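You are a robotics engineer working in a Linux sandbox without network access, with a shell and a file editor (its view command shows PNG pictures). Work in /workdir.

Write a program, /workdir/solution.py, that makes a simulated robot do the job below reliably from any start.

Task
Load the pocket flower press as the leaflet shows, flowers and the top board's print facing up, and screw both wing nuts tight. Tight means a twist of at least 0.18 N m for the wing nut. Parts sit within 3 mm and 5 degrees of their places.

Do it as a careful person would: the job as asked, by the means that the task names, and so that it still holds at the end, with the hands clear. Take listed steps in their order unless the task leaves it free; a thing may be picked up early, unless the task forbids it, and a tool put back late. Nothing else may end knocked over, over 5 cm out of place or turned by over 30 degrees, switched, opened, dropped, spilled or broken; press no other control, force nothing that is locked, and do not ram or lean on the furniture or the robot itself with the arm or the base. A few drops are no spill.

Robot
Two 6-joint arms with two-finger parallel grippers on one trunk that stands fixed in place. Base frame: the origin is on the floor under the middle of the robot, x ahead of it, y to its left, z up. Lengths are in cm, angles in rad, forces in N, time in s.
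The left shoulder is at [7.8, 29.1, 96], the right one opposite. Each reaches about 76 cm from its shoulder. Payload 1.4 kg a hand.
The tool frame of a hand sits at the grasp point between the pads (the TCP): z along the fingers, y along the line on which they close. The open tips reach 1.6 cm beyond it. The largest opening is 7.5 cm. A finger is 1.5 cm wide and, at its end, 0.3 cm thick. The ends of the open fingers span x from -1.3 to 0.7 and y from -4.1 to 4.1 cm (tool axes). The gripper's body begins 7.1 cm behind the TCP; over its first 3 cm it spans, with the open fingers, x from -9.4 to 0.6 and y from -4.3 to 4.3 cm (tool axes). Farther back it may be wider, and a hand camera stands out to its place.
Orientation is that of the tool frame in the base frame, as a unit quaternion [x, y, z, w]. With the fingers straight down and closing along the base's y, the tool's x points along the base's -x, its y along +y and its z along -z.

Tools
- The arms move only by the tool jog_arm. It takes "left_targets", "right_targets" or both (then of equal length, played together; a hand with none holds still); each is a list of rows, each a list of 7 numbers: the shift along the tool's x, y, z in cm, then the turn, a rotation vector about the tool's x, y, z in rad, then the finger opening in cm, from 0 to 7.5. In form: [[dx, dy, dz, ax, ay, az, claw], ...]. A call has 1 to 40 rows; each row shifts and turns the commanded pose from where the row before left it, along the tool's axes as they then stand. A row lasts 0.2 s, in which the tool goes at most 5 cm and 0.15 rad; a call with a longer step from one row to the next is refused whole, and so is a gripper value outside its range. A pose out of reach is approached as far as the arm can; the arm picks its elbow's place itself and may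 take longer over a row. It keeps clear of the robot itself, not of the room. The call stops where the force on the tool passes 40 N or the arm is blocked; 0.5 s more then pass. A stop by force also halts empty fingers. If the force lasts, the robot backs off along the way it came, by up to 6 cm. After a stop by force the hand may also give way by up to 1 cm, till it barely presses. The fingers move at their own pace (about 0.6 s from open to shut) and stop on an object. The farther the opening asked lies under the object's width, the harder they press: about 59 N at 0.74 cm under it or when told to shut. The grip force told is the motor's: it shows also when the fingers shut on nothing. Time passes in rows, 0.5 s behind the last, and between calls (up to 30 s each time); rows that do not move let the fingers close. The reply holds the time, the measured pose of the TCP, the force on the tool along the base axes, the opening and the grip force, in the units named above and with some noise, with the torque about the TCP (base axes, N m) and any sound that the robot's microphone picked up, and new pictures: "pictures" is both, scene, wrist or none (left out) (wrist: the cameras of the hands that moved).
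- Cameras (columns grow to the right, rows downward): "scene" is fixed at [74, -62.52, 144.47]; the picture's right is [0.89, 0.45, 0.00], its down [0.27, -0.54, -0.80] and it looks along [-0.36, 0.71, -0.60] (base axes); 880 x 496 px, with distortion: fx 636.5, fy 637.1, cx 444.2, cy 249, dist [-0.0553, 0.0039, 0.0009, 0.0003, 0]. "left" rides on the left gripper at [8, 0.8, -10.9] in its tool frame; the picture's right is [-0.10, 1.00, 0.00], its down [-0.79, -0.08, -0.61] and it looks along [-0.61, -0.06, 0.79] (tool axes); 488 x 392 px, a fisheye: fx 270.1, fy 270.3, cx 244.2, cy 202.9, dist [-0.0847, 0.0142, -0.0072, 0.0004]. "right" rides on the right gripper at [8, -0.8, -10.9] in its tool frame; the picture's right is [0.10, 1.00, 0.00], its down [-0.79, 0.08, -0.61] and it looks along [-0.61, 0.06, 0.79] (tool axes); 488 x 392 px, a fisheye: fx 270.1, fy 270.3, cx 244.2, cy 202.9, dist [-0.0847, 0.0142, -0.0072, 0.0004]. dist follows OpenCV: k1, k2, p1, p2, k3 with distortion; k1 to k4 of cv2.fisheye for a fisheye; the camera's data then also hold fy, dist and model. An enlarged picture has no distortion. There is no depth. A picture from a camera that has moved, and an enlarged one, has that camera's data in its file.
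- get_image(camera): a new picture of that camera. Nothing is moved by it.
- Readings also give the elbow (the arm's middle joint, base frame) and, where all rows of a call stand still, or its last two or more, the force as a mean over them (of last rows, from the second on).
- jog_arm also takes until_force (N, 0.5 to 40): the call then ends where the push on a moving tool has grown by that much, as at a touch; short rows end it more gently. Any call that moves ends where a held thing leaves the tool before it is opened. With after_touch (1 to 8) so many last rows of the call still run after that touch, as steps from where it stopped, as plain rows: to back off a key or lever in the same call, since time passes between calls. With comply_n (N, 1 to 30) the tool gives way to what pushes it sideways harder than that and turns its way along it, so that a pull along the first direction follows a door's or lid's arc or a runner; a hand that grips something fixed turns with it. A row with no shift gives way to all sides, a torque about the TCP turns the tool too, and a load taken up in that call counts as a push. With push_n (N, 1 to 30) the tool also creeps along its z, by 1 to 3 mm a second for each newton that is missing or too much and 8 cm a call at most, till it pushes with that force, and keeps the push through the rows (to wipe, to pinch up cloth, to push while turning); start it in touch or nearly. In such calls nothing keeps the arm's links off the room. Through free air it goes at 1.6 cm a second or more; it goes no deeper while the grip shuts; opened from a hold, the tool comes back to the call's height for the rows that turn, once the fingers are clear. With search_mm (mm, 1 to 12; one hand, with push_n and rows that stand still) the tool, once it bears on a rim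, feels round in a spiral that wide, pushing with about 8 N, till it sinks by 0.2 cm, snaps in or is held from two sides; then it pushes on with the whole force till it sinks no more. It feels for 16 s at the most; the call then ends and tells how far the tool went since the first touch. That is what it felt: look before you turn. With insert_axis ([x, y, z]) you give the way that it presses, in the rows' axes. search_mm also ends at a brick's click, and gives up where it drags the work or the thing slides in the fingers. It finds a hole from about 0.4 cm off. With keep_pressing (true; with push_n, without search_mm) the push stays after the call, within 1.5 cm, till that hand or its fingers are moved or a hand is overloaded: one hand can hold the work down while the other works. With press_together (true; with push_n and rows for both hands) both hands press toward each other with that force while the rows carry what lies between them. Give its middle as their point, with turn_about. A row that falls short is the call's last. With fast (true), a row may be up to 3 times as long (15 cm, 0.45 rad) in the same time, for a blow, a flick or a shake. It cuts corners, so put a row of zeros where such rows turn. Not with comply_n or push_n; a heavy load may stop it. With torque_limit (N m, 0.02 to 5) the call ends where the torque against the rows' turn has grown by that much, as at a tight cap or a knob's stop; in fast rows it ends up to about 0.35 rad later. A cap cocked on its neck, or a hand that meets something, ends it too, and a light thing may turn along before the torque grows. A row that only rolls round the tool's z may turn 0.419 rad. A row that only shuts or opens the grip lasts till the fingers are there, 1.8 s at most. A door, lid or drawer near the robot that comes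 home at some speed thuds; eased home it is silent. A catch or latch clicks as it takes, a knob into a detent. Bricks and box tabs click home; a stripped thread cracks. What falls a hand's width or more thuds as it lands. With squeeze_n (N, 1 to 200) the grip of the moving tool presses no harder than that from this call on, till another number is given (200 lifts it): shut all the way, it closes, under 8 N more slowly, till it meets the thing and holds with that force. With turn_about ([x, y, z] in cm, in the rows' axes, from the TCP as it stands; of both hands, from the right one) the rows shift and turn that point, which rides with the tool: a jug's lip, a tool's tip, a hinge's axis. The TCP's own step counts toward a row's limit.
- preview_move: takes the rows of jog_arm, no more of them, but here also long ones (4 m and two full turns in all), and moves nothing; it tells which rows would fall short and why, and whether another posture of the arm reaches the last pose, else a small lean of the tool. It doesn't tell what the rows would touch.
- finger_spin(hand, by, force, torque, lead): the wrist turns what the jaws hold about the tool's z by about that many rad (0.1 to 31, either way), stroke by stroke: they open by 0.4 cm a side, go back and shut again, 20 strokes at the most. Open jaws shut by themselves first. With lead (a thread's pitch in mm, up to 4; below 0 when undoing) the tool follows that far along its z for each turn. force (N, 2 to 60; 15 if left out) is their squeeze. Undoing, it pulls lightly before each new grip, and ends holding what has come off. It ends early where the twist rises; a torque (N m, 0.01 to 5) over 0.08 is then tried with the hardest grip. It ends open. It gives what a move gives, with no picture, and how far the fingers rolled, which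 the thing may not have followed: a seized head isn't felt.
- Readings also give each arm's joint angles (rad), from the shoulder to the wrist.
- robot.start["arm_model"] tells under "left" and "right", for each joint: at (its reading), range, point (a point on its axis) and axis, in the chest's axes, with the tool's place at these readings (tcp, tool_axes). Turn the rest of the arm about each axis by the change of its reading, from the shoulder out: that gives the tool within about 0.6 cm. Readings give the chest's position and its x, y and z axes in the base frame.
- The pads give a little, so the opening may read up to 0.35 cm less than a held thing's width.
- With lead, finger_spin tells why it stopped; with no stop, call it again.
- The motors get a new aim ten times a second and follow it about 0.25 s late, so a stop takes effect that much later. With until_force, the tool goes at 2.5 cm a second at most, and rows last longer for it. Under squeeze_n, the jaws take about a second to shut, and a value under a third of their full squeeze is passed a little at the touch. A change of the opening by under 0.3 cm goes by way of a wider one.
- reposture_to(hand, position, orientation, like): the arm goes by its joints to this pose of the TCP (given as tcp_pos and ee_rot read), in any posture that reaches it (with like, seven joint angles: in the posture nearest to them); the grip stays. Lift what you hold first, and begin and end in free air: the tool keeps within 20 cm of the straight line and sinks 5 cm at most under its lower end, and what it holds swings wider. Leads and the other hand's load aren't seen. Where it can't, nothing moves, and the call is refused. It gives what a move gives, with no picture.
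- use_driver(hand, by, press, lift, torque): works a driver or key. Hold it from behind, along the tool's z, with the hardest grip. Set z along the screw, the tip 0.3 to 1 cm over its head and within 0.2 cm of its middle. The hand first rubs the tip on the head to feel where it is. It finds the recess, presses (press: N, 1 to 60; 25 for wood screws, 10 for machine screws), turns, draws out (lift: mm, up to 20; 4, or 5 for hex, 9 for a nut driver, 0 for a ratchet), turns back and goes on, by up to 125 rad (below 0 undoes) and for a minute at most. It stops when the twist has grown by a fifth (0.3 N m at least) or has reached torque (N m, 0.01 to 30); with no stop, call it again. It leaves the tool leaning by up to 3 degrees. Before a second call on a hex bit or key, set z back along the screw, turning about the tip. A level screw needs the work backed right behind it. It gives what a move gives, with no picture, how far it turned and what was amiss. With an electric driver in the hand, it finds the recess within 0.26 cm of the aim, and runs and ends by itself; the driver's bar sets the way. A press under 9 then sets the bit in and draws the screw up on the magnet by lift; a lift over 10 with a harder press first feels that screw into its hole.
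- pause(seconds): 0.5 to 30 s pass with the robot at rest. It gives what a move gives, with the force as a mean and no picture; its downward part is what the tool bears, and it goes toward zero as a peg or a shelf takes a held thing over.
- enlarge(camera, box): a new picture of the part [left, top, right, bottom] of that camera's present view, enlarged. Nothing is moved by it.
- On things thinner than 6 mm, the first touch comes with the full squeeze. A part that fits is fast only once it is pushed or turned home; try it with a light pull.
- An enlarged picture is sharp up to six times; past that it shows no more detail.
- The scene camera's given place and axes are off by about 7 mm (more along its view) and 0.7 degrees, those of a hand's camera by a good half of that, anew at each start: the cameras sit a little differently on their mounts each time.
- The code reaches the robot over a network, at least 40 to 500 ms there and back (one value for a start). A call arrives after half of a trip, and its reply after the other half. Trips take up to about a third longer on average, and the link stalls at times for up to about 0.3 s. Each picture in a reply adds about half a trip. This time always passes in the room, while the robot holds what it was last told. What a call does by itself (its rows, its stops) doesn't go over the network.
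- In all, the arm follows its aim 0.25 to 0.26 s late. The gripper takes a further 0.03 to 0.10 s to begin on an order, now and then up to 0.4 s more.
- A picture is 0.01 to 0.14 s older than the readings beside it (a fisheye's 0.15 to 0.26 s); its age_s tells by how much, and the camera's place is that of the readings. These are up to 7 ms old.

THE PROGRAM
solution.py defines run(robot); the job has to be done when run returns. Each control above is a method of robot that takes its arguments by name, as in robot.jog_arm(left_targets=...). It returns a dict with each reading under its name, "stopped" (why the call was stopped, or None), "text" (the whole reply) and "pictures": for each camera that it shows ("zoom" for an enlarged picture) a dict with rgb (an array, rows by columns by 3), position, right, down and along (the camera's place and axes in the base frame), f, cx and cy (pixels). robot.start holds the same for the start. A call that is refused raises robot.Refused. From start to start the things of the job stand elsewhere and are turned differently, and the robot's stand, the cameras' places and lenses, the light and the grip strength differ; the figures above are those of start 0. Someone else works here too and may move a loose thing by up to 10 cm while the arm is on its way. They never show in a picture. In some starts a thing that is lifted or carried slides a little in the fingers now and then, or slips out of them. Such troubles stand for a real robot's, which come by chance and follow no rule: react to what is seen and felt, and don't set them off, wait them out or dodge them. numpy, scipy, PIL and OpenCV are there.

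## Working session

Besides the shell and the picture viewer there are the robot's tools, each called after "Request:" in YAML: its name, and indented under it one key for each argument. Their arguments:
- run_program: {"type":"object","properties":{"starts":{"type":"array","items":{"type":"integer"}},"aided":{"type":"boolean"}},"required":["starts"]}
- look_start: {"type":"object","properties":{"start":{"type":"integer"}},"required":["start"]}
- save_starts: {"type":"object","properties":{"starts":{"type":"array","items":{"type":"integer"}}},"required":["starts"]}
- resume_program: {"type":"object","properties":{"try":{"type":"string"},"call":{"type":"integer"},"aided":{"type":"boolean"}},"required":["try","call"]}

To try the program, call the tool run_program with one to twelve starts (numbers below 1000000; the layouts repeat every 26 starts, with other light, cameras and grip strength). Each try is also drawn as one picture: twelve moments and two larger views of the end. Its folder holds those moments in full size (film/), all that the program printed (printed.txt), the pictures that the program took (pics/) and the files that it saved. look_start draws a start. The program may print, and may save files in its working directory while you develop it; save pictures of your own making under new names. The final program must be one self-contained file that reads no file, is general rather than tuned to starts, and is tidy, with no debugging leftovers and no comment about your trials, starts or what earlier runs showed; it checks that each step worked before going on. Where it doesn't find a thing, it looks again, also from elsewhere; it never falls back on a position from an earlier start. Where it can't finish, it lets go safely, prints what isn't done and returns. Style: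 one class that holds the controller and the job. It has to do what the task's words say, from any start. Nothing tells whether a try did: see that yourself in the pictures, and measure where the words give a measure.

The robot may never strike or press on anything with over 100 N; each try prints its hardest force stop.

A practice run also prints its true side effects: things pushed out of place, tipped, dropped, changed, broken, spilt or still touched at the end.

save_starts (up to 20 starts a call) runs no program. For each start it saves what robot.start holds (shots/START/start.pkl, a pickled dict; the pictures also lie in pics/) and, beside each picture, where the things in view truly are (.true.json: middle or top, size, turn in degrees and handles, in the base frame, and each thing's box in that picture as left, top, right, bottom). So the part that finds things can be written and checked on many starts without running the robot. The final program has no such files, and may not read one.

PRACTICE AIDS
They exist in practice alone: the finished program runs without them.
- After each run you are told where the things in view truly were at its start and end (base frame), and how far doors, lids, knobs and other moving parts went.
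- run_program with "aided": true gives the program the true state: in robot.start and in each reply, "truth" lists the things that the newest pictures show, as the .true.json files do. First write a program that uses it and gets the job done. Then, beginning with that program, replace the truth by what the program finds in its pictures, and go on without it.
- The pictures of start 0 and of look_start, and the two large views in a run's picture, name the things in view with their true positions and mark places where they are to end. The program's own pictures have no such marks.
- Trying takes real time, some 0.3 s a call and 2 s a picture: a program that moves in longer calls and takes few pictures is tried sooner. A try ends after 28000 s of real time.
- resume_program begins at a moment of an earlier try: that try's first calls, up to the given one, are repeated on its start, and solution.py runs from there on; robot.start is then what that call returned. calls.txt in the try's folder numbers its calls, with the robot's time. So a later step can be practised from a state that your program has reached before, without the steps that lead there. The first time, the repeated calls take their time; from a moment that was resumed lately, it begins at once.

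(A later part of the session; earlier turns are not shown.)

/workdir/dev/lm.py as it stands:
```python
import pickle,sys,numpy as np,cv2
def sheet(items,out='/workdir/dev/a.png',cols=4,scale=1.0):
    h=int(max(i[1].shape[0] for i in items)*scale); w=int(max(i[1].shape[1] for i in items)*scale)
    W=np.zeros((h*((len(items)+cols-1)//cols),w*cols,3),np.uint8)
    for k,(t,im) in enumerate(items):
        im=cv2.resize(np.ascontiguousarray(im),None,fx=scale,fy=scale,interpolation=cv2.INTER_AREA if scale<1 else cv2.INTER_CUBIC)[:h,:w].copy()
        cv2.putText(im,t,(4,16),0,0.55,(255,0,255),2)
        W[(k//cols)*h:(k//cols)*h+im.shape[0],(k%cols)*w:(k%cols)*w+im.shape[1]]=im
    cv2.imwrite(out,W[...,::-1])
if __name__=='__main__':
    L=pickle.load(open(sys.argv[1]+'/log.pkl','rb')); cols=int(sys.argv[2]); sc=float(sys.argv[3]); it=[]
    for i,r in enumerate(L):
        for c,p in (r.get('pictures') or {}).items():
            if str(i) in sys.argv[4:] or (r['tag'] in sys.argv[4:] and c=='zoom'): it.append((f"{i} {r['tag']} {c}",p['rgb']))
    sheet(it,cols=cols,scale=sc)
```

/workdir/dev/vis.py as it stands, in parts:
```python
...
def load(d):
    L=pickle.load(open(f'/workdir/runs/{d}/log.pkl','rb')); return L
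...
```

```bash
cd /workdir/dev; cat > t46.py <<'E'
from vis import *
L=load(sys.argv[1]); lo,hi=map(int,sys.argv[2:4]); names=sys.argv[4:] or ['pocket press base']
for r in L['log']:
    if lo<=r['n']<=hi and r.get('truth'):
        print(r['n'],' | '.join('%s %s y%s t%s'%(t['name'][:6],t['centre'],t.get('yaw'),t.get('tilt')) for t in r['truth'] if any(n in t['name'] for n in names)))
E
python t46.py 032_start30 400 500 "press base" "nut"; python t46.py 032_start37 355 380 "press base" nut
```

```text
400 pocket [39.5, 3.1, 78.9] y-54.0 t0 | wing n [49.7, -16.1, 77.7] y-58.0 t0 | wing n [43.4, -2.2, 82.1] y116.0 t0
401 pocket [39.5, 3.1, 78.9] y-54.0 t0 | wing n [49.7, -16.1, 77.7] y-58.0 t0 | wing n [43.4, -2.2, 82.1] y116.0 t0
402 pocket [39.5, 3.1, 78.9] y-54.0 t0 | wing n [49.7, -16.1, 77.7] y-58.0 t0 | wing n [43.4, -2.2, 82.1] y116.0 t0
403 pocket [39.5, 3.1, 78.9] y-54.0 t0 | wing n [49.7, -16.1, 77.7] y-58.0 t0 | wing n [43.4, -2.2, 82.1] y116.0 t0
404 pocket [39.5, 3.1, 78.9] y-54.0 t0 | wing n [49.7, -16.2, 77.7] y-58.0 t0 | wing n [43.4, -2.2, 82.1] y116.0 t0
405 pocket [39.5, 3.1, 78.9] y-54.0 t0 | wing n [49.7, -16.2, 77.7] y-58.0 t0 | wing n [43.4, -2.2, 82.1] y116.0 t0
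406 pocket [39.5, 3.1, 78.9] y-54.0 t0 | wing n [49.7, -16.2, 77.7] y-58.0 t0 | wing n [43.4, -2.2, 82.1] y116.0 t0
407 pocket [39.5, 3.1, 78.9] y-54.0 t0 | wing n [49.7, -16.2, 77.7] y-58.0 t0 | wing n [43.4, -2.2, 82.1] y116.0 t0
408 pocket [39.5, 3.1, 78.9] y-54.0 t0 | wing n [49.7, -16.2, 77.7] y-58.0 t0 | wing n [43.4, -2.2, 82.1] y116.0 t0
409 pocket [39.5, 3.1, 78.9] y-54.0 t0 | wing n [49.7, -16.2, 77.7] y-58.0 t0 | wing n [43.4, -2.2, 82.1] y116.0 t0
410 pocket [39.5, 3.1, 78.9] y-54.0 t0 | wing n [49.6, -16.0, 77.8] y-58.0 t3 | wing n [43.4, -2.2, 82.1] y116.0 t0
411 pocket [39.5, 3.1, 78.9] y-54.0 t0 | wing n [49.8, -16.0, 81.4] y-58.0 t3 | wing n [43.4, -2.2, 82.1] y116.0 t0
412 pocket [39.5, 3.1, 78.9] y-54.0 t0 | wing n [35.0, 7.9, 83.8] y-37.0 t4 | wing n [43.4, -2.2, 82.1] y116.0 t0
413 pocket [39.5, 3.1, 78.9] y-54.0 t0 | wing n [35.0, 7.9, 83.8] y-37.0 t4 | wing n [43.4, -2.2, 82.1] y116.0 t0
414 pocket [39.5, 3.1, 78.9] y-54.0 t0 | wing n [35.5, 8.6, 83.1] y-36.0 t1 | wing n [43.4, -2.2, 82.1] y116.0 t0
415 pocket [39.5, 3.1, 78.9] y-54.0 t0 | wing n [35.5, 8.5, 83.1] y-37.0 t1 | wing n [43.4, -2.2, 82.1] y116.0 t0
416 pocket [39.5, 3.1, 78.9] y-54.0 t0 | wing n [35.4, 8.5, 83.2] y-37.0 t1 | wing n [43.4, -2.2, 82.1] y116.0 t0
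417 pocket [39.4, 3.1, 78.9] y-54.0 t0 | wing n [35.5, 8.4, 82.6] y-37.0 t0 | wing n [43.3, -2.2, 82.1] y117.0 t0
418 pocket [39.0, 2.7, 78.9] y-53.0 t0 | wing n [35.5, 8.4, 83.2] y-37.0 t0 | wing n [43.0, -2.6, 82.1] y117.0 t0
419 pocket [39.0, 2.7, 78.9] y-53.0 t0 | wing n [35.5, 8.4, 83.2] y-37.0 t0 | wing n [43.0, -2.6, 82.1] y117.0 t0
420 pocket [38.9, 2.7, 78.9] y-53.0 t0 | wing n [35.0, 8.0, 82.6] y-37.0 t0 | wing n [42.9, -2.6, 82.1] y117.0 t0
421 pocket [38.9, 2.7, 78.9] y-53.0 t0 | wing n [35.0, 8.0, 82.6] y-37.0 t0 | wing n [42.9, -2.6, 82.1] y117.0 t0
422 pocket [38.9, 2.6, 78.9] y-53.0 t0 | wing n [34.9, 7.9, 82.6] y-37.0 t0 | wing n [42.9, -2.6, 82.1] y117.0 t0
423 pocket [38.7, 2.5, 79.0] y-53.0 t1 | wing n [34.8, 7.8, 82.7] y-37.0 t1 | wing n [42.7, -2.7, 82.1] y117.0 t1
424 pocket [38.5, 3.0, 78.9] y-53.0 t0 | wing n [34.8, 8.1, 83.1] y-36.0 t1 | wing n [42.5, -2.3, 82.1] y117.0 t0
425 pocket [38.5, 3.0, 78.9] y-53.0 t0 | wing n [34.9, 8.1, 83.1] y-36.0 t1 | wing n [42.5, -2.3, 82.1] y117.0 t0
426 pocket [38.5, 3.0, 78.9] y-53.0 t0 | wing n [34.8, 7.9, 83.1] y-37.0 t0 | wing n [42.5, -2.3, 82.1] y117.0 t0
427 pocket [38.5, 3.0, 78.9] y-53.0 t0 | wing n [34.9, 8.0, 83.1] y-37.0 t1 | wing n [42.5, -2.3, 82.1] y117.0 t0
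428 pocket [38.5, 3.0, 78.9] y-53.0 t0 | wing n [35.0, 8.1, 82.7] y-37.0 t1 | wing n [42.5, -2.3, 82.1] y117.0 t0
429 pocket [38.5, 3.0, 78.9] y-53.0 t0 | wing n [35.0, 8.0, 83.4] y-37.0 t1 | wing n [42.5, -2.3, 82.1] y117.0 t0
430 pocket [38.5, 3.0, 78.9] y-53.0 t0 | wing n [35.0, 8.0, 83.4] y-37.0 t1 | wing n [42.5, -2.3, 82.1] y117.0 t0
431 pocket [38.5, 3.0, 78.9] y-53.0 t0 | wing n [34.7, 8.1, 82.9] y-37.0 t1 | wing n [42.5, -2.3, 82.1] y117.0 t0
432 pocket [38.5, 3.0, 78.9] y-53.0 t0 | wing n [34.5, 8.0, 82.9] y-37.0 t1 | wing n [42.5, -2.3, 82.1] y117.0 t0
433 pocket [38.5, 3.0, 78.9] y-53.0 t0 | wing n [34.6, 8.2, 83.0] y-37.0 t1 | wing n [42.5, -2.3, 82.1] y117.0 t0
434 pocket [38.5, 3.0, 78.9] y-53.0 t0 | wing n [34.5, 8.1, 83.0] y-37.0 t1 | wing n [42.5, -2.3, 82.1] y117.0 t0
435 pocket [38.5, 3.0, 78.9] y-53.0 t0 | wing n [34.7, 8.2, 83.0] y-37.0 t1 | wing n [42.5, -2.3, 82.1] y117.0 t0
436 pocket [38.5, 3.0, 78.9] y-53.0 t0 | wing n [34.7, 8.1, 83.2] y-37.0 t1 | wing n [42.5, -2.3, 82.1] y117.0 t0
437 pocket [38.5, 3.0, 78.9] y-53.0 t0 | wing n [34.6, 8.2, 83.3] y-37.0 t1 | wing n [42.5, -2.3, 82.1] y117.0 t0
438 pocket [38.5, 3.0, 78.9] y-53.0 t0 | wing n [34.6, 8.2, 83.3] y-36.0 t1 | wing n [42.5, -2.3, 82.1] y117.0 t0
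439 pocket [38.6, 3.0, 78.9] y-53.0 t0 | wing n [34.6, 8.3, 82.6] y-36.0 t0 | wing n [42.5, -2.3, 82.1] y117.0 t0
440 pocket [38.1, 2.5, 78.9] y-53.0 t0 | wing n [34.3, 8.0, 82.8] y-36.0 t1 | wing n [42.0, -2.8, 82.1] y117.0 t0
441 pocket [38.1, 2.5, 78.9] y-53.0 t0 | wing n [34.3, 8.0, 82.8] y-36.0 t1 | wing n [42.0, -2.8, 82.1] y117.0 t0
442 pocket [38.1, 2.5, 78.9] y-53.0 t0 | wing n [34.2, 7.9, 82.8] y-36.0 t0 | wing n [42.0, -2.8, 82.1] y117.0 t0
443 pocket [38.1, 2.5, 78.9] y-53.0 t0 | wing n [34.2, 7.8, 83.0] y-37.0 t0 | wing n [42.0, -2.8, 82.1] y117.0 t0
444 pocket [38.1, 2.5, 78.9] y-53.0 t0 | wing n [34.4, 8.0, 82.9] y-37.0 t1 | wing n [42.0, -2.8, 82.1] y117.0 t0
445 pocket [38.1, 2.5, 78.9] y-53.0 t0 | wing n [34.3, 7.9, 83.3] y-37.0 t1 | wing n [42.0, -2.8, 82.1] y117.0 t0
446 pocket [38.1, 2.5, 78.9] y-53.0 t0 | wing n [34.4, 8.0, 83.3] y-37.0 t1 | wing n [42.0, -2.8, 82.1] y117.0 t0
447 pocket [38.1, 2.5, 78.9] y-53.0 t0 | wing n [34.2, 7.8, 83.2] y-37.0 t1 | wing n [42.0, -2.8, 82.1] y117.0 t0
448 pocket [38.1, 2.5, 78.9] y-53.0 t0 | wing n [34.3, 7.8, 83.2] y-37.0 t1 | wing n [42.0, -2.8, 82.1] y117.0 t0
449 pocket [38.1, 2.5, 78.9] y-53.0 t0 | wing n [34.3, 7.8, 83.2] y-37.0 t1 | wing n [42.0, -2.8, 82.1] y117.0 t0
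450 pocket [38.1, 2.5, 78.9] y-53.0 t0 | wing n [34.5, 7.9, 82.7] y-37.0 t1 | wing n [42.0, -2.7, 82.1] y117.0 t0
451 pocket [38.1, 2.5, 78.9] y-53.0 t0 | wing n [34.7, 8.2, 83.6] y-37.0 t1 | wing n [42.0, -2.7, 82.1] y117.0 t0
452 pocket [38.1, 2.5, 78.9] y-53.0 t0 | wing n [34.7, 8.2, 83.6] y-37.0 t1 | wing n [42.0, -2.7, 82.1] y117.0 t0
453 pocket [38.1, 2.5, 78.9] y-53.0 t0 | wing n [34.4, 7.6, 82.7] y-37.0 t1 | wing n [42.0, -2.7, 82.1] y117.0 t0
454 pocket [38.1, 2.5, 78.9] y-53.0 t0 | wing n [34.2, 7.6, 82.8] y-37.0 t1 | wing n [42.0, -2.7, 82.1] y117.0 t0
455 pocket [38.1, 2.5, 78.9] y-53.0 t0 | wing n [34.4, 7.8, 82.9] y-37.0 t1 | wing n [42.0, -2.7, 82.1] y117.0 t0
456 pocket [38.1, 2.5, 78.9] y-53.0 t0 | wing n [34.3, 7.6, 83.2] y-37.0 t1 | wing n [42.0, -2.7, 82.1] y117.0 t0
457 pocket [38.1, 2.5, 78.9] y-53.0 t0 | wing n [34.1, 7.7, 83.3] y-37.0 t1 | wing n [42.0, -2.7, 82.1] y117.0 t0
458 pocket [38.1, 2.5, 78.9] y-53.0 t0 | wing n [34.1, 7.8, 83.2] y-37.0 t1 | wing n [42.0, -2.7, 82.1] y117.0 t0
459 pocket [38.1, 2.5, 78.9] y-53.0 t0 | wing n [34.2, 7.7, 83.1] y-37.0 t0 | wing n [42.0, -2.7, 82.1] y117.0 t0
460 pocket [38.1, 2.5, 78.9] y-54.0 t0 | wing n [34.2, 7.9, 82.6] y-36.0 t0 | wing n [42.0, -2.8, 82.1] y116.0 t0
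461 pocket [37.9, 2.3, 78.9] y-54.0 t0 | wing n [34.4, 8.1, 83.5] y-36.0 t0 | wing n [41.8, -3.0, 82.1] y116.0 t0
462 pocket [37.9, 2.3, 78.9] y-54.0 t0 | wing n [34.4, 8.1, 83.5] y-36.0 t0 | wing n [41.8, -3.0, 82.1] y116.0 t0
463 pocket [37.9, 2.3, 78.9] y-54.0 t0 | wing n [34.0, 7.6, 82.8] y-37.0 t0 | wing n [41.8, -3.0, 82.1] y116.0 t0
464 pocket [37.9, 2.3, 78.9] y-54.0 t0 | wing n [33.9, 7.5, 82.8] y-37.0 t0 | wing n [41.8, -3.0, 82.1] y116.0 t0
465 pocket [37.9, 2.3, 78.9] y-54.0 t0 | wing n [34.0, 7.4, 82.8] y-37.0 t0 | wing n [41.8, -3.0, 82.1] y116.0 t0
466 pocket [37.9, 2.3, 78.9] y-54.0 t0 | wing n [34.1, 7.7, 83.1] y-37.0 t1 | wing n [41.8, -3.0, 82.1] y116.0 t0
467 pocket [37.9, 2.3, 78.9] y-54.0 t0 | wing n [34.0, 7.5, 83.1] y-37.0 t1 | wing n [41.8, -3.0, 82.1] y116.0 t0
468 pocket [37.9, 2.3, 78.9] y-54.0 t0 | wing n [34.1, 7.5, 83.1] y-37.0 t1 | wing n [41.8, -3.0, 82.1] y116.0 t0
469 pocket [37.9, 2.3, 78.9] y-54.0 t0 | wing n [34.2, 7.5, 83.1] y-37.0 t1 | wing n [41.8, -3.0, 82.1] y116.0 t0
470 pocket [37.9, 2.3, 78.9] y-54.0 t0 | wing n [34.0, 7.5, 83.1] y-37.0 t1 | wing n [41.8, -3.0, 82.1] y116.0 t0
471 pocket [38.0, 2.2, 78.9] y-54.0 t0 | wing n [34.1, 7.6, 82.6] y-37.0 t0 | wing n [41.9, -3.1, 82.1] y116.0 t0
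472 pocket [37.6, 1.8, 78.9] y-54.0 t0 | wing n [34.0, 7.4, 83.0] y-36.0 t1 | wing n [41.5, -3.6, 82.1] y116.0 t0
473 pocket [37.6, 1.8, 78.9] y-54.0 t0 | wing n [34.0, 7.4, 83.0] y-36.0 t1 | wing n [41.5, -3.6, 82.1] y116.0 t0
474 pocket [37.6, 1.8, 78.9] y-54.0 t0 | wing n [33.9, 7.4, 82.9] y-36.0 t1 | wing n [41.5, -3.6, 82.1] y116.0 t0
475 pocket [37.6, 1.8, 78.9] y-54.0 t0 | wing n [33.9, 7.1, 83.0] y-37.0 t0 | wing n [41.5, -3.6, 82.1] y116.0 t0
476 pocket [37.6, 1.8, 78.9] y-54.0 t0 | wing n [34.0, 7.3, 83.1] y-37.0 t1 | wing n [41.5, -3.6, 82.1] y116.0 t0
477 pocket [37.6, 1.8, 78.9] y-54.0 t0 | wing n [34.0, 7.2, 83.1] y-37.0 t1 | wing n [41.5, -3.6, 82.1] y116.0 t0
478 pocket [37.6, 1.8, 78.9] y-54.0 t0 | wing n [33.9, 7.2, 83.3] y-37.0 t1 | wing n [41.5, -3.6, 82.1] y116.0 t0
479 pocket [37.6, 1.8, 78.9] y-54.0 t0 | wing n [34.2, 7.1, 83.2] y-37.0 t1 | wing n [41.5, -3.6, 82.1] y116.0 t0
480 pocket [37.6, 1.8, 78.9] y-54.0 t0 | wing n [34.1, 7.2, 83.2] y-37.0 t0 | wing n [41.5, -3.6, 82.1] y116.0 t0
481 pocket [37.6, 1.8, 78.9] y-54.0 t0 | wing n [34.1, 7.3, 83.2] y-37.0 t1 | wing n [41.5, -3.6, 82.1] y116.0 t0
482 pocket [37.6, 1.8, 78.9] y-54.0 t0 | wing n [34.2, 7.4, 82.7] y-37.0 t1 | wing n [41.5, -3.6, 82.1] y116.0 t0
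483 pocket [37.6, 1.8, 78.9] y-54.0 t0 | wing n [34.3, 7.5, 83.4] y-37.0 t1 | wing n [41.5, -3.6, 82.1] y116.0 t0
484 pocket [37.6, 1.8, 78.9] y-54.0 t0 | wing n [34.3, 7.5, 83.4] y-37.0 t1 | wing n [41.5, -3.6, 82.1] y116.0 t0
485 pocket [37.6, 1.8, 78.9] y-54.0 t0 | wing n [34.1, 7.0, 82.7] y-37.0 t1 | wing n [41.5, -3.6, 82.1] y116.0 t0
486 pocket [37.6, 1.8, 78.9] y-54.0 t0 | wing n [33.8, 6.9, 82.7] y-37.0 t0 | wing n [41.5, -3.6, 82.1] y116.0 t0
487 pocket [37.6, 1.8, 78.9] y-54.0 t0 | wing n [34.0, 7.0, 83.0] y-37.0 t1 | wing n [41.5, -3.6, 82.1] y116.0 t0
488 pocket [37.6, 1.8, 78.9] y-54.0 t0 | wing n [33.9, 6.9, 83.0] y-37.0 t0 | wing n [41.5, -3.6, 82.1] y116.0 t0
489 pocket [37.6, 1.8, 78.9] y-54.0 t0 | wing n [33.7, 7.0, 83.0] y-37.0 t1 | wing n [41.5, -3.6, 82.1] y116.0 t0
490 pocket [37.6, 1.8, 78.9] y-54.0 t0 | wing n [33.8, 7.1, 83.1] y-37.0 t1 | wing n [41.5, -3.6, 82.1] y116.0 t0
491 pocket [37.6, 1.8, 78.9] y-55.0 t0 | wing n [33.8, 7.2, 82.6] y-36.0 t0 | wing n [41.5, -3.6, 82.1] y116.0 t0
492 pocket [37.3, 1.4, 78.9] y-55.0 t0 | wing n [33.7, 7.1, 83.0] y-36.0 t1 | wing n [41.1, -4.0, 82.1] y116.0 t0
493 pocket [37.3, 1.4, 78.9] y-55.0 t0 | wing n [49.9, -16.0, 78.2] y-57.0 t6 | wing n [41.1, -4.0, 82.1] y116.0 t0
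494 pocket [37.3, 1.4, 78.9] y-55.0 t0 | wing n [52.3, -15.6, 77.1] y-81.0 t142 | wing n [41.1, -4.0, 82.1] y116.0 t0
495 pocket [37.3, 1.4, 78.9] y-55.0 t0 | wing n [52.3, -15.6, 77.1] y-81.0 t142 | wing n [41.1, -4.0, 82.1] y116.0 t0
496 pocket [37.3, 1.4, 78.9] y-55.0 t0 | wing n [52.3, -15.6, 77.1] y-81.0 t142 | wing n [41.1, -4.0, 82.1] y116.0 t0
497 pocket [37.3, 1.4, 78.9] y-55.0 t0 | wing n [52.3, -15.6, 77.1] y-81.0 t142 | wing n [41.1, -4.0, 82.1] y116.0 t0
498 pocket [37.3, 1.4, 78.9] y-55.0 t0 | wing n [52.3, -15.6, 77.1] y-81.0 t142 | wing n [41.1, -4.0, 82.1] y116.0 t0
499 pocket [37.3, 1.4, 78.9] y-55.0 t0 | wing n [52.3, -15.6, 77.1] y-81.0 t142 | wing n [41.1, -4.0, 82.1] y116.0 t0
500 pocket [37.3, 1.4, 78.9] y-55.0 t0 | wing n [52.3, -15.6, 77.1] y-81.0 t142 | wing n [41.1, -4.0, 82.1] y116.0 t0
355 pocket [44.5, -3.4, 78.9] y-49.0 t0 | wing n [56.1, -21.1, 77.7] y-48.0 t0 | wing n [48.9, -8.4, 82.1] y92.0 t0
356 pocket [44.5, -3.4, 78.9] y-49.0 t0 | wing n [56.1, -21.1, 77.7] y-48.0 t0 | wing n [48.9, -8.4, 82.1] y92.0 t0
357 pocket [44.5, -3.4, 78.9] y-49.0 t0 | wing n [56.1, -21.1, 77.7] y-48.0 t0 | wing n [48.9, -8.4, 82.1] y92.0 t0
358 pocket [44.5, -3.4, 78.9] y-49.0 t0 | wing n [56.1, -21.1, 77.7] y-48.0 t0 | wing n [48.9, -8.4, 82.1] y92.0 t0
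359 pocket [44.5, -3.4, 78.9] y-49.0 t0 | wing n [56.1, -21.2, 77.8] y-48.0 t1 | wing n [48.9, -8.4, 82.1] y92.0 t0
360 pocket [44.5, -3.4, 78.9] y-49.0 t0 | wing n [55.9, -21.3, 81.6] y-48.0 t1 | wing n [48.9, -8.4, 82.1] y92.0 t0
361 pocket [44.5, -3.4, 78.9] y-49.0 t0 | wing n [39.5, 0.6, 83.9] y-47.0 t2 | wing n [48.9, -8.4, 82.1] y92.0 t0
362 pocket [44.5, -3.4, 78.9] y-49.0 t0 | wing n [39.5, 0.6, 83.9] y-47.0 t2 | wing n [48.9, -8.4, 82.1] y92.0 t0
363 pocket [44.5, -3.4, 78.9] y-49.0 t0 | wing n [40.3, 1.9, 83.4] y-46.0 t1 | wing n [48.9, -8.4, 82.1] y92.0 t0
364 pocket [44.5, -3.4, 78.9] y-49.0 t0 | wing n [40.2, 1.6, 83.2] y-46.0 t1 | wing n [48.9, -8.4, 82.1] y92.0 t0
365 pocket [44.5, -3.4, 78.9] y-49.0 t0 | wing n [40.2, 1.6, 83.2] y-46.0 t1 | wing n [48.9, -8.4, 82.1] y92.0 t0
366 pocket [44.5, -3.4, 78.9] y-49.0 t0 | wing n [40.2, 1.7, 83.2] y-46.0 t1 | wing n [48.9, -8.4, 82.1] y92.0 t0
367 pocket [44.5, -3.4, 78.9] y-49.0 t0 | wing n [40.1, 1.6, 83.2] y-46.0 t1 | wing n [48.9, -8.4, 82.1] y92.0 t0
368 pocket [44.5, -3.4, 78.9] y-49.0 t0 | wing n [40.1, 1.6, 83.2] y-46.0 t1 | wing n [48.9, -8.4, 82.1] y92.0 t0
369 pocket [44.3, -3.4, 78.9] y-49.0 t0 | wing n [40.0, 1.6, 82.6] y-46.0 t0 | wing n [48.7, -8.3, 82.1] y92.0 t0
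370 pocket [44.3, -3.4, 78.9] y-48.0 t0 | wing n [39.9, 1.6, 82.6] y-46.0 t0 | wing n [48.7, -8.3, 82.1] y93.0 t0
371 pocket [44.3, -3.4, 78.9] y-49.0 t0 | wing n [39.9, 1.6, 82.6] y-46.0 t0 | wing n [48.7, -8.3, 82.1] y93.0 t0
372 pocket [43.9, -3.5, 79.0] y-48.0 t1 | wing n [39.5, 1.4, 82.8] y-46.0 t1 | wing n [48.4, -8.4, 82.2] y93.0 t1
373 pocket [43.9, -3.5, 79.0] y-48.0 t1 | wing n [39.5, 1.4, 82.8] y-46.0 t1 | wing n [48.4, -8.4, 82.2] y93.0 t1
374 pocket [43.9, -3.5, 78.9] y-48.0 t0 | wing n [39.5, 1.5, 82.7] y-46.0 t0 | wing n [48.3, -8.4, 82.1] y93.0 t0
375 pocket [43.9, -3.4, 78.9] y-48.0 t0 | wing n [39.5, 1.5, 82.6] y-46.0 t0 | wing n [48.3, -8.4, 82.1] y93.0 t0
376 pocket [43.9, -3.4, 78.9] y-48.0 t0 | wing n [39.5, 1.5, 82.6] y-46.0 t0 | wing n [48.3, -8.4, 82.1] y93.0 t0
377 pocket [43.9, -3.4, 78.9] y-48.0 t0 | wing n [39.5, 1.5, 82.6] y-46.0 t0 | wing n [48.3, -8.4, 82.1] y93.0 t0
378 pocket [43.9, -3.4, 78.9] y-48.0 t0 | wing n [39.5, 1.5, 82.6] y-46.0 t0 | wing n [48.3, -8.4, 82.1] y93.0 t0
379 pocket [43.9, -3.4, 78.9] y-48.0 t0 | wing n [39.5, 1.5, 82.6] y-46.0 t0 | wing n [48.3, -8.4, 82.1] y93.0 t0
380 pocket [43.9, -3.4, 78.9] y-48.0 t0 | wing n [39.5, 1.5, 82.6] y-46.0 t0 | wing n [48.3, -8.4, 82.1] y93.0 t0
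```

View /workdir/dev/a.png

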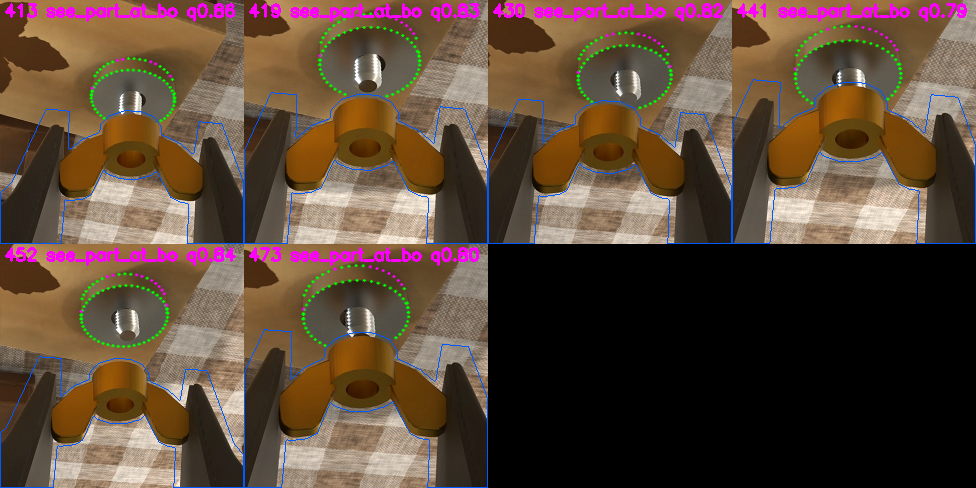

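```bash
cd /workdir; awk '$1>=140 && $1<=330' runs/032_start34/log.txt | cut -c1-170 | head -50; cd dev; python t46.py 032_start34 148 175 "top board" "rest" | cut -c1-330 | awk 'NR%2==1' | head -14; python t46.py 032_start26 150 260 washer | awk 'NR%6==1' | head -20
```

```text
143 see_card<142 left -> rec q 0.75 (-2.55 -0.03 1.21 | 0.3 -9.2 -179.3)
143 lower_card<133 left -> True q 0.75 ['[0.1 0.1 -13.4]', '[0.1 -0.6 -13.6]']
144 thread_card<131 left -> True q 0.85 0.80 0.75 
147 layer_is_on<146 left vent -> True q 0.77 0.87 0.83 plain
147 CP s5 t285 wall612
149 search<147 board -> None q 
151 sight_card<150 left board -> (41.80 36.82 78.53 | -0.0 0.9 -46.1) q 0.80 
155 take_card<147 left board -> True q 0.80 5.17
156 see_card<155 left -> rec q 0.80 (-2.68 -0.02 0.88 | 0.1 -9.9 -179.6)
157 thread_card SLIPPED left (32.63 25.52 87.01 | 1.8 9.2 132.2) 3.56
162 sight_card<160 left board -> None q 0.29 
162 take_card<159 left board -> False q 0.29 7.5
164 search<162 board -> None q 
167 sight_card<165 left board -> (37.90 33.04 77.32 | -0.4 0.2 -41.5) q 0.53 
177 take_card<162 left board -> False q 0.53 7.5
180 sight_card<178 left board -> None q 0.53 
180 take_card<177 left board -> False q 0.53 7.5
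182 search<180 board -> None q 
185 sight_card<183 left board -> None q 0.32 
185 take_card<180 left board -> False q 0.32 7.5
195 search<185 board -> None q 
198 sight_card<196 left board -> None q 0.53 
198 take_card<185 left board -> False q 0.53 7.5
200 search<198 board -> None q 
203 sight_card<201 left board -> None q 0.27 
203 take_card<198 left board -> False q 0.27 7.5
205 search<203 board -> None q 
208 sight_card<206 left board -> None q 0.34 
208 take_card<203 left board -> False q 0.34 7.5
210 search<208 board -> None q 
213 sight_card<211 left board -> None q 0.34 
213 take_card<208 left board -> False q 0.34 7.5
148 top bo [43.0, 37.3, 78.1] y-46.0 t0 | drying [43.0, 37.3, 76.8] y-46.0 t0 | drying [36.9, 29.7, 76.8] y-46.0 t0
150 top bo [43.0, 37.3, 78.1] y-46.0 t0 | drying [43.0, 37.3, 76.8] y-46.0 t0 | drying [36.9, 29.7, 76.8] y-46.0 t0
152 top bo [43.0, 37.3, 78.1] y-46.0 t0 | drying [43.0, 37.3, 76.8] y-46.0 t0 | drying [36.9, 29.7, 76.8] y-46.0 t0
154 top bo [43.1, 37.3, 78.1] y-46.0 t0 | drying [43.0, 37.3, 76.8] y-46.0 t0 | drying [36.9, 29.7, 76.8] y-46.0 t0
156 top bo [43.1, 37.3, 84.0] y-46.0 t0 | drying [43.0, 37.3, 76.8] y-46.0 t0 | drying [36.9, 29.7, 76.8] y-46.0 t0
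158 top bo [39.1, 33.8, 77.3] y-41.0 t18 | drying [36.9, 29.7, 76.8] y-46.0 t0 | drying [43.0, 37.3, 76.8] y-46.0 t0 | drying [50.9, 17.0, 76.8] y-47.0 t0
160 top bo [39.1, 33.8, 77.3] y-41.0 t18 | drying [36.9, 29.7, 76.8] y-46.0 t0 | drying [43.0, 37.3, 76.8] y-46.0 t0 | drying [50.9, 17.0, 76.8] y-47.0 t0
162 top bo [39.1, 33.8, 77.3] y-41.0 t18 | drying [36.9, 29.7, 76.8] y-46.0 t0 | drying [43.0, 37.3, 76.8] y-46.0 t0 | drying [50.9, 17.0, 76.8] y-47.0 t0
164 top bo [39.1, 33.8, 77.3] y-41.0 t18 | drying [43.0, 37.3, 76.8] y-46.0 t0 | drying [36.9, 29.7, 76.8] y-46.0 t0
166 top bo [39.1, 33.8, 77.3] y-41.0 t18 | drying [43.0, 37.3, 76.8] y-46.0 t0 | drying [36.9, 29.7, 76.8] y-46.0 t0 | drying [50.9, 17.0, 76.8] y-47.0 t0
168 top bo [39.1, 33.8, 77.3] y-41.0 t18 | drying [36.9, 29.7, 76.8] y-46.0 t0 | drying [43.0, 37.3, 76.8] y-46.0 t0 | drying [50.9, 17.0, 76.8] y-47.0 t0
170 top bo [39.1, 33.8, 77.3] y-41.0 t18 | drying [36.9, 29.7, 76.8] y-46.0 t0 | drying [43.0, 37.3, 76.8] y-46.0 t0 | drying [50.9, 17.0, 76.8] y-47.0 t0
172 top bo [39.1, 33.8, 77.3] y-41.0 t18 | drying [36.9, 29.7, 76.8] y-46.0 t0 | drying [43.0, 37.3, 76.8] y-46.0 t0 | drying [50.9, 17.0, 76.8] y-47.0 t0
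174 top bo [39.1, 33.8, 77.3] y-41.0 t18 | drying [43.0, 37.3, 76.8] y-46.0 t0 | drying [36.9, 29.6, 76.8] y-46.0 t0 | drying [50.9, 17.0, 76.8] y-47.0 t0
150 thick  [45.5, -10.2, 78.0] y-30.0 t0 | thick  [50.3, -13.0, 78.0] y-30.0 t0
156 thick  [45.5, -10.2, 78.0] y-30.0 t0 | thick  [50.3, -13.0, 78.0] y-30.0 t0
162 thick  [45.5, -10.2, 78.0] y-30.0 t0 | thick  [50.3, -13.0, 78.0] y-30.0 t0
168 thick  [45.5, -10.2, 78.0] y-30.0 t0 | thick  [50.3, -13.0, 78.0] y-30.0 t0
174 thick  [45.5, -10.2, 78.0] y-30.0 t0 | thick  [50.3, -13.0, 78.0] y-30.0 t0
180 thick  [47.5, 2.8, 83.6] y-20.0 t1 | thick  [50.3, -13.0, 78.0] y-30.0 t0
186 thick  [47.3, 2.7, 81.7] y-19.0 t47 | thick  [50.3, -13.0, 78.0] y-30.0 t0
192 thick  [47.3, 2.7, 81.7] y-19.0 t47 | thick  [50.3, -13.0, 78.0] y-30.0 t0
198 thick  [47.3, 2.7, 81.7] y-19.0 t47 | thick  [50.3, -13.0, 78.0] y-30.0 t0
204 thick  [47.3, 2.7, 81.7] y-19.0 t47 | thick  [50.3, -13.0, 78.0] y-30.0 t0
210 thick  [47.3, 2.7, 81.7] y-19.0 t47 | thick  [50.3, -13.0, 82.0] y-31.0 t0
216 thick  [47.3, 2.7, 81.7] y-19.0 t47 | thick  [47.4, 2.8, 83.4] y-13.0 t1
222 thick  [47.3, 2.7, 81.7] y-19.0 t47 | thick  [47.6, 2.9, 83.7] y-13.0 t1
228 thick  [47.3, 2.7, 81.7] y-19.0 t47 | thick  [47.4, 2.8, 85.8] y-13.0 t1
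234 thick  [47.3, 2.7, 81.7] y-19.0 t47 | thick  [35.5, 16.4, 87.4] y-7.0 t4
240 thick  [47.3, 2.7, 81.7] y-19.0 t47 | thick  [35.2, 16.5, 87.5] y-6.0 t4
246 thick  [47.3, 2.7, 81.7] y-19.0 t47 | thick  [47.4, 2.9, 83.5] y-14.0 t1
252 thick  [47.3, 2.7, 81.7] y-19.0 t47 | thick  [50.4, -13.0, 78.3] y-31.0 t0
258 thick  [47.3, 2.7, 81.7] y-19.0 t47 | thick  [50.4, -13.0, 78.0] y-31.0 t0
```

```bash
cd /workdir/dev; cat t45.py; cat vis.py; cat mock.py
```

```text
from vis import *
import os
for run in sorted(r for r in os.listdir('../runs') if r.startswith(sys.argv[1])):
    L=load(run); tr={r['n']:r.get('truth') for r in L['log']}; by={}
    for f in L['fits']:
        w=f.who.split('/')[1]
        if w in('see_part_at_bolt','sight_part'): by.setdefault((f.n,w),[]).append(f)
    out=[]; pre=None; k=0
    for (n,w),fs in by.items():
        v=fs[0].view; eye=v.pose[:3,3]
        if w=='sight_part': pre=np.linalg.norm(fs[-1].fit.pose[:3,3]-eye); k=0; out.append('\n   '); continue
        k+=1
        if k>3 or len(fs)<2 or not tr.get(n): continue
        part,tgt=fs[-2].fit,fs[-1].fit
        isnut=len(part.outline)>0 and fs[-1].reaches==(50,12,4)
        T=tr[n]; b=[t for t in T if t['name']=='pocket press base']; p=[t for t in T if t['name']==('wing nut' if isnut else 'thick washer')]
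        if not b or not p or tgt.quality<.5: continue
        P=level([*b[0]['centre'][:2],78.2],np.radians(b[0]['yaw'])); pc=part.pose[:3,3]
        p=min(p,key=lambda t:np.linalg.norm(np.array(t['centre'])-pc)); true=np.array(p['centre'])+UP*(-.135 if isnut else .2)
        tt=min((apply(P,(e*6.6,0,3.6)) for e in(-1,1)),key=lambda x:np.linalg.norm(x-pc))
        et=apply(tgt.pose,UP*.6) if isnut else min((apply(tgt.pose,(e*6.6,0,3.6)) for e in(-1,1)),key=lambda x:np.linalg.norm(x-pc))
        err=(pc-et)-(true-tt); s=unit(pc-eye)
        out.append('%s%d al%+.1f ac%.1f dw%+.1f z%.2f |'%('N' if isnut else 'W',n,10*err@s,10*np.linalg.norm(err-s*(err@s)),10*(np.linalg.norm(pc-eye)-pre),et[2]))
    print(run[-2:],' '.join(out).replace('\n    \n','\n').replace('\n    \n','\n').replace('\n    \n','\n'))
import glob,pickle,sys
for f in sorted(glob.glob('/workdir/src/[a-f]_*.py')): exec(compile(open(f).read(),f,'exec'))
from lm import sheet
np.set_printoptions(precision=2,suppress=True,linewidth=200)
def draw(view,shape,pose,img=None,col=(255,0,255),k=1):
    img=cv2.resize(view.rgb,None,fx=k,fy=k,interpolation=cv2.INTER_CUBIC) if img is None else img
    o=shape(apply(inverse(pose),view.pose[:3,3]))
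    for u,v in (project(view,apply(pose,o[:,:3]))+0.5)*k-0.5:
        if abs(u)<5000 and abs(v)<5000: cv2.circle(img,(int(round(u*8)),int(round(v*8))),6,col,-1,cv2.LINE_AA,3)
    return img
def load(d):
    L=pickle.load(open(f'/workdir/runs/{d}/log.pkl','rb')); return L
def opened(view):
    v=Record(**vars(view))
    if v.rgb.ndim<3:
        v.rgb=cv2.imdecode(v.rgb,1); v.hidden=None if v.hidden is None else cv2.imdecode(v.hidden,0)
    v.image=v.rgb.astype(np.float32)+12; v.hidden=None if v.hidden is None else v.hidden.astype(np.float32); return v
def tcp(r,h): s=r['state']; return frame(s[h+'_tcp_pos'],Rotation.from_quat(s[h+'_ee_rot']).as_matrix())
def ortho(view,pose,x0,x1,y0,y1,res=0.01,plane='xy',off=0,grid=0.5):
    a,b=np.meshgrid(np.arange(x0,x1,res),np.arange(y1,y0,-res))
    P={'xy':np.dstack([a,b,a*0+off]),'xz':np.dstack([a,a*0+off,b]),'yz':np.dstack([a*0+off,a,b])}[plane]
    im=sample(view.rgb,project(view,apply(pose,P))).copy()
    im=(255*(im/max(np.percentile(im,99),1)).clip(0,1)**0.8).astype(np.uint8)
    for g in np.arange(np.ceil(x0/grid)*grid,x1,grid):
        u=int(round((g-x0)/res)); im[::4,min(u,im.shape[1]-1)]=(0,255,255); cv2.putText(im,'%g'%round(g,2),(u+1,im.shape[0]-3),0,0.35,(255,255,255),1)
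    for g in np.arange(np.ceil(y0/grid)*grid,y1,grid):
        v=int(round((y1-g)/res)); im[min(v,im.shape[0]-1),::4]=(0,255,255); cv2.putText(im,'%g'%round(g,2),(1,v-2),0,0.35,(255,255,255),1)
    return im
def png(path):
    import json
    p=json.load(open(path+'.json')); p['rgb']=cv2.imread(path+'.png')[...,::-1].copy(); v=make_view(p); v.rgb=p['rgb']; return v
# kinematic mock for the screwing logic
import glob,pickle,sys
exec(compile(''.join(open(f).read() for f in sorted(glob.glob('/workdir/src/[a-y]_*.py'))),'all','exec'))
np.set_printoptions(precision=2,suppress=True,linewidth=200)
class Mock:
    class Refused(Exception): pass
    def __init__(s,fp): s.fp=fp; s.q={a.side:a.read.copy() for a in fp.arms}; s.w={'left':7.5,'right':7.5}; s.t=0; s.nut={}; s.tw=0; s.n=0; s.minm=9
    def jog_arm(s,**k):
        side='left' if 'left_targets' in k else 'right'; arm=getattr(s.fp,side); T=forward(arm,s.q[side]); stopped=None; s.n+=1
        for r in k[side+'_targets']:
            assert np.linalg.norm(r[:3])<=5 and np.linalg.norm(r[3:6])<=.15
            T2=nudged(T,np.array(r[:6])); q,m=joints_for(arm,T2); s.minm=min(s.minm,m); s.t+=.2
            hd=lambda T: yaw_of(T@frame(rotation=turn(UP*np.pi/2)))
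            N=s.nut.get(side)
            if N and r[6]==0 and N.on:
                d=wrap(hd(T)-hd(T2)); N.yaw-=d; N.left-=d; s.tw=max(0.05,-N.left*4)
                s.w[side]=3.25 if s.fp.by_tips(level((0,0,0),N.yaw),hd(T2)-np.pi/2) else 1.25
            else: s.w[side]=r[6] or 5.15; s.tw=0
            T=T2; s.q[side]=q
            if s.tw>k.get('torque_limit',9): stopped='torque'; break
        s.t+=.7; out=dict(stopped=stopped,text='')
        for a in s.fp.arms:
            P=forward(a,s.q[a.side]); out.update({a.side+'_joint angles':np.insert(s.q[a.side],2,0),a.side+'_tcp_pos':P[:3,3],a.side+'_ee_rot':Rotation.from_matrix(P[:3,:3]).as_quat(),a.side+'_width':s.w[a.side],a.side+'_torque':[0,0,s.tw]})
        return out
class T(FlowerPress):
    def locate_press(s,arm): s.travel(arm,s.viewpoint(arm,s.press[:3,3],0,.1,0,24))
    def sight_nut(s,arm,guess):
        N=s.robot.nut[arm.side]; N.on=True; gap=N.left/2/np.pi*.1-.05
        return level(s.bolt_tip(s.own_end(arm))+UP*(.25+gap),N.yaw),gap
    def plan_swing(s,*a):
        r=FlowerPress.plan_swing(s,*a); print(np.degrees([r.pitch,r.low,r.high]).round(),end=' '); return r
from kin import things
st=pickle.load(open('/workdir/runs/031_start23/log.pkl','rb'))['points']['s10'][1]
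import copy
for i in map(int,sys.argv[1:]):
    fp=T.__new__(T); vars(fp).update(copy.deepcopy(st)); b=[t for t in things(i) if t['name']=='pocket press base'][0]
    fp.press=level([*b['centre'][:2],78.2],wrap(np.radians(b['yaw']),np.pi)); fp.robot=Mock(fp)
    for a in fp.arms: a.aim=a.read.copy()
    print(i,end=' '); fp.draw_near()
    for arm in (fp.right,fp.left):
        fp.robot.nut={arm.side:Record(yaw=i*.7,left=37.,on=False)}; t=fp.robot.t; n=fp.robot.n
        fp.tighten(arm); print('t%.0f n%d m%.2f'%(fp.robot.t-t,fp.robot.n-n,fp.robot.minm),end=' | ')
    print()
```

```bash
cd /workdir; grep -H "SLIPPED" runs/*/log.txt | sed 's/runs\///; s/\/log.txt//' | cut -c1-140; grep -H "left the tool" runs/*/log.txt runs/*/printed.txt | sed 's/runs\///; s/\/log.txt//' | cut -c1-220; ls runs | awk -F_ '{print $1}' | uniq -c | tail -14 | tr '\n' ' '
```

```text
032_start30:529 locate_press SLIPPED right (26.81 6.84 91.09 | -1.0 8.6 -95.1) 1.08
032_start30:529 thread_part SLIPPED right (26.81 6.84 91.09 | -1.0 8.6 -95.1) 1.08
032_start34:99 take_card SLIPPED left (33.94 31.06 84.68 | 0.1 9.4 134.0) 3.52
032_start34:157 thread_card SLIPPED left (32.63 25.52 87.01 | 1.8 9.2 132.2) 3.56
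032_start41:49 take_card SLIPPED left (59.62 6.41 84.50 | -0.2 29.7 133.5) 3.52
032_start30:   >> 529 jog_arm ['stopped in row 20 (right hand): the held thing left the tool; the commanded pose is now the measured one']
032_start34:   >> 99 jog_arm ['stopped in row 8 (left hand): the held thing left the tool; the commanded pose is now the measured one']
032_start34:   >> 157 jog_arm ['stopped in row 10 (left hand): the held thing left the tool; the commanded pose is now the measured one']
032_start41:   >> 49 jog_arm ['stopped in row 8 (left hand): the held thing left the tool; the commanded pose is now the measured one']
013_start19/printed.txt:CP card0 20    >> 33 jog_arm ['stopped in row 8 (left hand): the held thing left the tool; the commanded pose is now the measured one']
013_start19/printed.txt:   >> 54 jog_arm ['stopped in row 8 (left hand): the held thing left the tool; the commanded pose is now the measured one']
013_start23/printed.txt:CP card3 84    >> 90 jog_arm ['stopped in row 8 (left hand): the held thing left the tool; the commanded pose is now the measured one']
028_start2/printed.txt:1.19    >> 500 jog_arm ['stopped in row 4 (right hand): the held thing left the tool; the commanded pose is now the measured one']
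      1 019       1 020       1 021       1 022       1 023       1 024       1 025       1 026       1 027       1 028       1 029       1 030       4 031      12 032 
```

```bash
cd /workdir/dev; python fits.py 032_start34 4 0.55 162 167 180 198 ; python t45.py 032 | cut -c1-200
```

```text
26 
    W180 al+5.6 ac0.3 dw+0.0 z82.00 | W185 al+4.8 ac0.3 dw-0.2 z81.96 | 
    
   
29 
    W154 al+1.8 ac1.0 dw+0.3 z81.87 | W158 al+3.7 ac0.9 dw+0.1 z81.93 | W160 al+2.7 ac1.8 dw+0.3 z81.91 | 
    W206 al-0.0 ac1.0 dw+0.2 z81.81 | W214 al+0.9 ac0.6 dw+0.2 z81.83 | 
    N230 al-0.0 ac0.6 dw-0.2 z81.74 | N237 al-0.2 ac1.3 dw-0.7 z81.89 | 
    N398 al+0.8 ac0.8 dw-0.1 z81.81 | N409 al+1.6 ac1.8 dw-0.4 z82.08 |
30 
    W160 al+3.1 ac0.4 dw+0.3 z81.84 | W166 al+3.4 ac1.2 dw+0.3 z81.76 | W168 al+2.7 ac1.4 dw+0.4 z81.79 | 
    W241 al+1.5 ac2.4 dw-0.2 z81.88 | W247 al+2.5 ac1.1 dw-0.5 z81.99 | W249 al+2.0 ac0.7 dw-0.4 z82.05 | 
    N285 al-0.6 ac1.7 dw-0.6 z81.70 | N293 al+0.5 ac2.7 dw-0.6 z81.98 | 
    N413 al+0.7 ac1.9 dw-0.5 z81.92 | N419 al-0.3 ac0.3 dw-0.7 z81.92 | N430 al+0.9 ac0.9 dw-0.7 z81.97 | 
   
31 
    W183 al+0.2 ac1.1 dw+0.5 z81.75 | W193 al+2.3 ac0.7 dw+1.0 z81.84 | W195 al+1.5 ac0.8 dw+1.2 z81.78 | 
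    W217 al+2.4 ac0.8 dw-0.0 z82.07 | W223 al+2.8 ac0.6 dw-0.2 z82.09 | W225 al+1.8 ac0.8 dw-0.2 z82.10 | 
    N245 al-0.6 ac1.0 dw-0.7 z81.72 | N250 al-0.8 ac1.1 dw-1.2 z81.94 | 
    N392 al+0.5 ac0.8 dw-0.4 z81.93 | N403 al-0.7 ac1.3 dw-0.7 z81.99 | N408 al+0.9 ac3.3 dw-0.8 z82.32 |
32 
    W189 al+0.4 ac0.3 dw+0.3 z81.76 | W194 al-0.8 ac0.3 dw-0.7 z81.73 | 
    W211 al+5.3 ac0.3 dw+0.2 z82.06 | W221 al+3.8 ac0.3 dw-0.2 z82.00 | W223 al+3.8 ac0.6 dw-0.4 z82.09 | 
    N257 al+0.1 ac0.7 dw-0.2 z81.71 | N262 al-1.4 ac0.4 dw-0.5 z81.78 | 
    N407 al-0.7 ac0.6 dw-1.0 z81.89 | N413 al-0.7 ac1.2 dw-1.4 z81.94 | N424 al-1.6 ac1.3 dw-1.4 z82.00 |
33 
    W181 al+0.5 ac0.8 dw+0.3 z81.85 | W187 al+0.9 ac1.6 dw+0.4 z81.85 | 
    W202 al+2.9 ac1.8 dw+0.5 z81.99 | W212 al+2.6 ac0.8 dw+0.8 z81.95 | W214 al+3.0 ac0.9 dw+0.8 z82.02 | 
   
34 
35 
    W185 al+1.8 ac0.2 dw+0.2 z81.94 | W189 al+1.4 ac1.0 dw+0.3 z81.89 | 
    W204 al+1.5 ac0.7 dw-0.4 z81.99 | W209 al+1.0 ac0.3 dw-0.5 z82.04 | 
    N225 al-0.8 ac0.8 dw-0.9 z81.78 | N236 al-0.7 ac1.2 dw-1.1 z81.95 | 
    N370 al-0.8 ac0.8 dw-0.0 z81.94 | N381 al+0.2 ac0.7 dw-0.3 z81.97 |
37 
    W162 al+1.5 ac0.5 dw+0.7 z81.80 | W167 al+1.0 ac1.1 dw+0.7 z81.79 | W169 al+0.9 ac0.8 dw+0.7 z81.85 | 
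    W191 al-1.6 ac0.4 dw+1.0 z81.74 | W195 al+1.1 ac0.1 dw+1.3 z81.83 | W197 al-0.8 ac0.4 dw+1.6 z81.82 | 
    N220 al-0.7 ac0.2 dw-0.9 z81.72 | N227 al-0.5 ac1.1 dw-1.0 z81.90 | 
    N362 al+0.7 ac0.6 dw-0.2 z81.84 | N373 al+1.5 ac1.0 dw-0.7 z82.09 |
41 
    W161 al+2.9 ac0.5 dw+0.5 z81.86 | W166 al+3.5 ac0.1 dw+0.6 z81.87 | W168 al+3.3 ac0.5 dw+0.8 z81.87 | 
    W188 al+1.6 ac0.9 dw+0.4 z81.95 | W194 al+3.0 ac0.2 dw-0.4 z82.02 | 
    N210 al+0.4 ac0.7 dw-0.4 z81.70 | N221 al+0.4 ac0.7 dw-0.7 z81.75 | N232 al+0.0 ac0.3 dw-0.7 z81.79 | 
    N389 al-0.2 ac0.2 dw+0.1 z81.87 | N400 al+0.7 ac2.1 dw+0.1 z82.09 |
45 
    W180 al+2.1 ac0.9 dw+0.4 z81.86 | W184 al+0.4 ac1.0 dw+0.2 z81.76 | 
    W199 al-8.1 ac1.4 dw+0.1 z81.35 | W209 al-7.2 ac2.1 dw+0.3 z81.23 | W211 al-7.5 ac1.1 dw+0.6 z81.34 | 
   
48 
    W165 al+2.5 ac0.4 dw+0.0 z81.88 | W169 al+3.3 ac0.6 dw+0.1 z81.81 | W171 al+2.0 ac0.4 dw-0.1 z81.84 | 
    W192 al+2.3 ac0.6 dw-1.1 z81.98 | W201 al+2.5 ac0.5 dw-1.1 z82.03 | 
    N217 al-0.8 ac0.2 dw-0.5 z81.70 | N228 al-0.3 ac0.8 dw-0.5 z81.76 | 
    N386 al+0.2 ac1.0 dw-0.3 z81.89 | N393 al-0.2 ac0.6 dw-0.5 z81.89 |Traceback (most recent call last):
  File "/workdir/dev/fits.py", line 25, in <module>
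    sheet([('%d %s q%.2f m%.2f'%(f.n,f.who.split('/')[1][:14],f.fit.quality,marks_seen(f.fit)),overlay(f,k)) for f in last.values()],cols=int(sys.argv[2]))
    ~~~~~^^^^^^^^^^^^^^^^^^^^^^^^^^^^^^^^^^^^^^^^^^^^^^^^^^^^^^^^^^^^^^^^^^^^^^^^^^^^^^^^^^^^^^^^^^^^^^^^^^^^^^^^^^^^^^^^^^^^^^^^^^^^^^^^^^^^^^^^^^^^^^^^^^
  File "/workdir/dev/lm.py", line 3, in sheet
    h=int(max(i[1].shape[0] for i in items)*scale); w=int(max(i[1].shape[1] for i in items)*scale)
          ~~~^^^^^^^^^^^^^^^^^^^^^^^^^^^^^^
ValueError: max() iterable argument is empty
```

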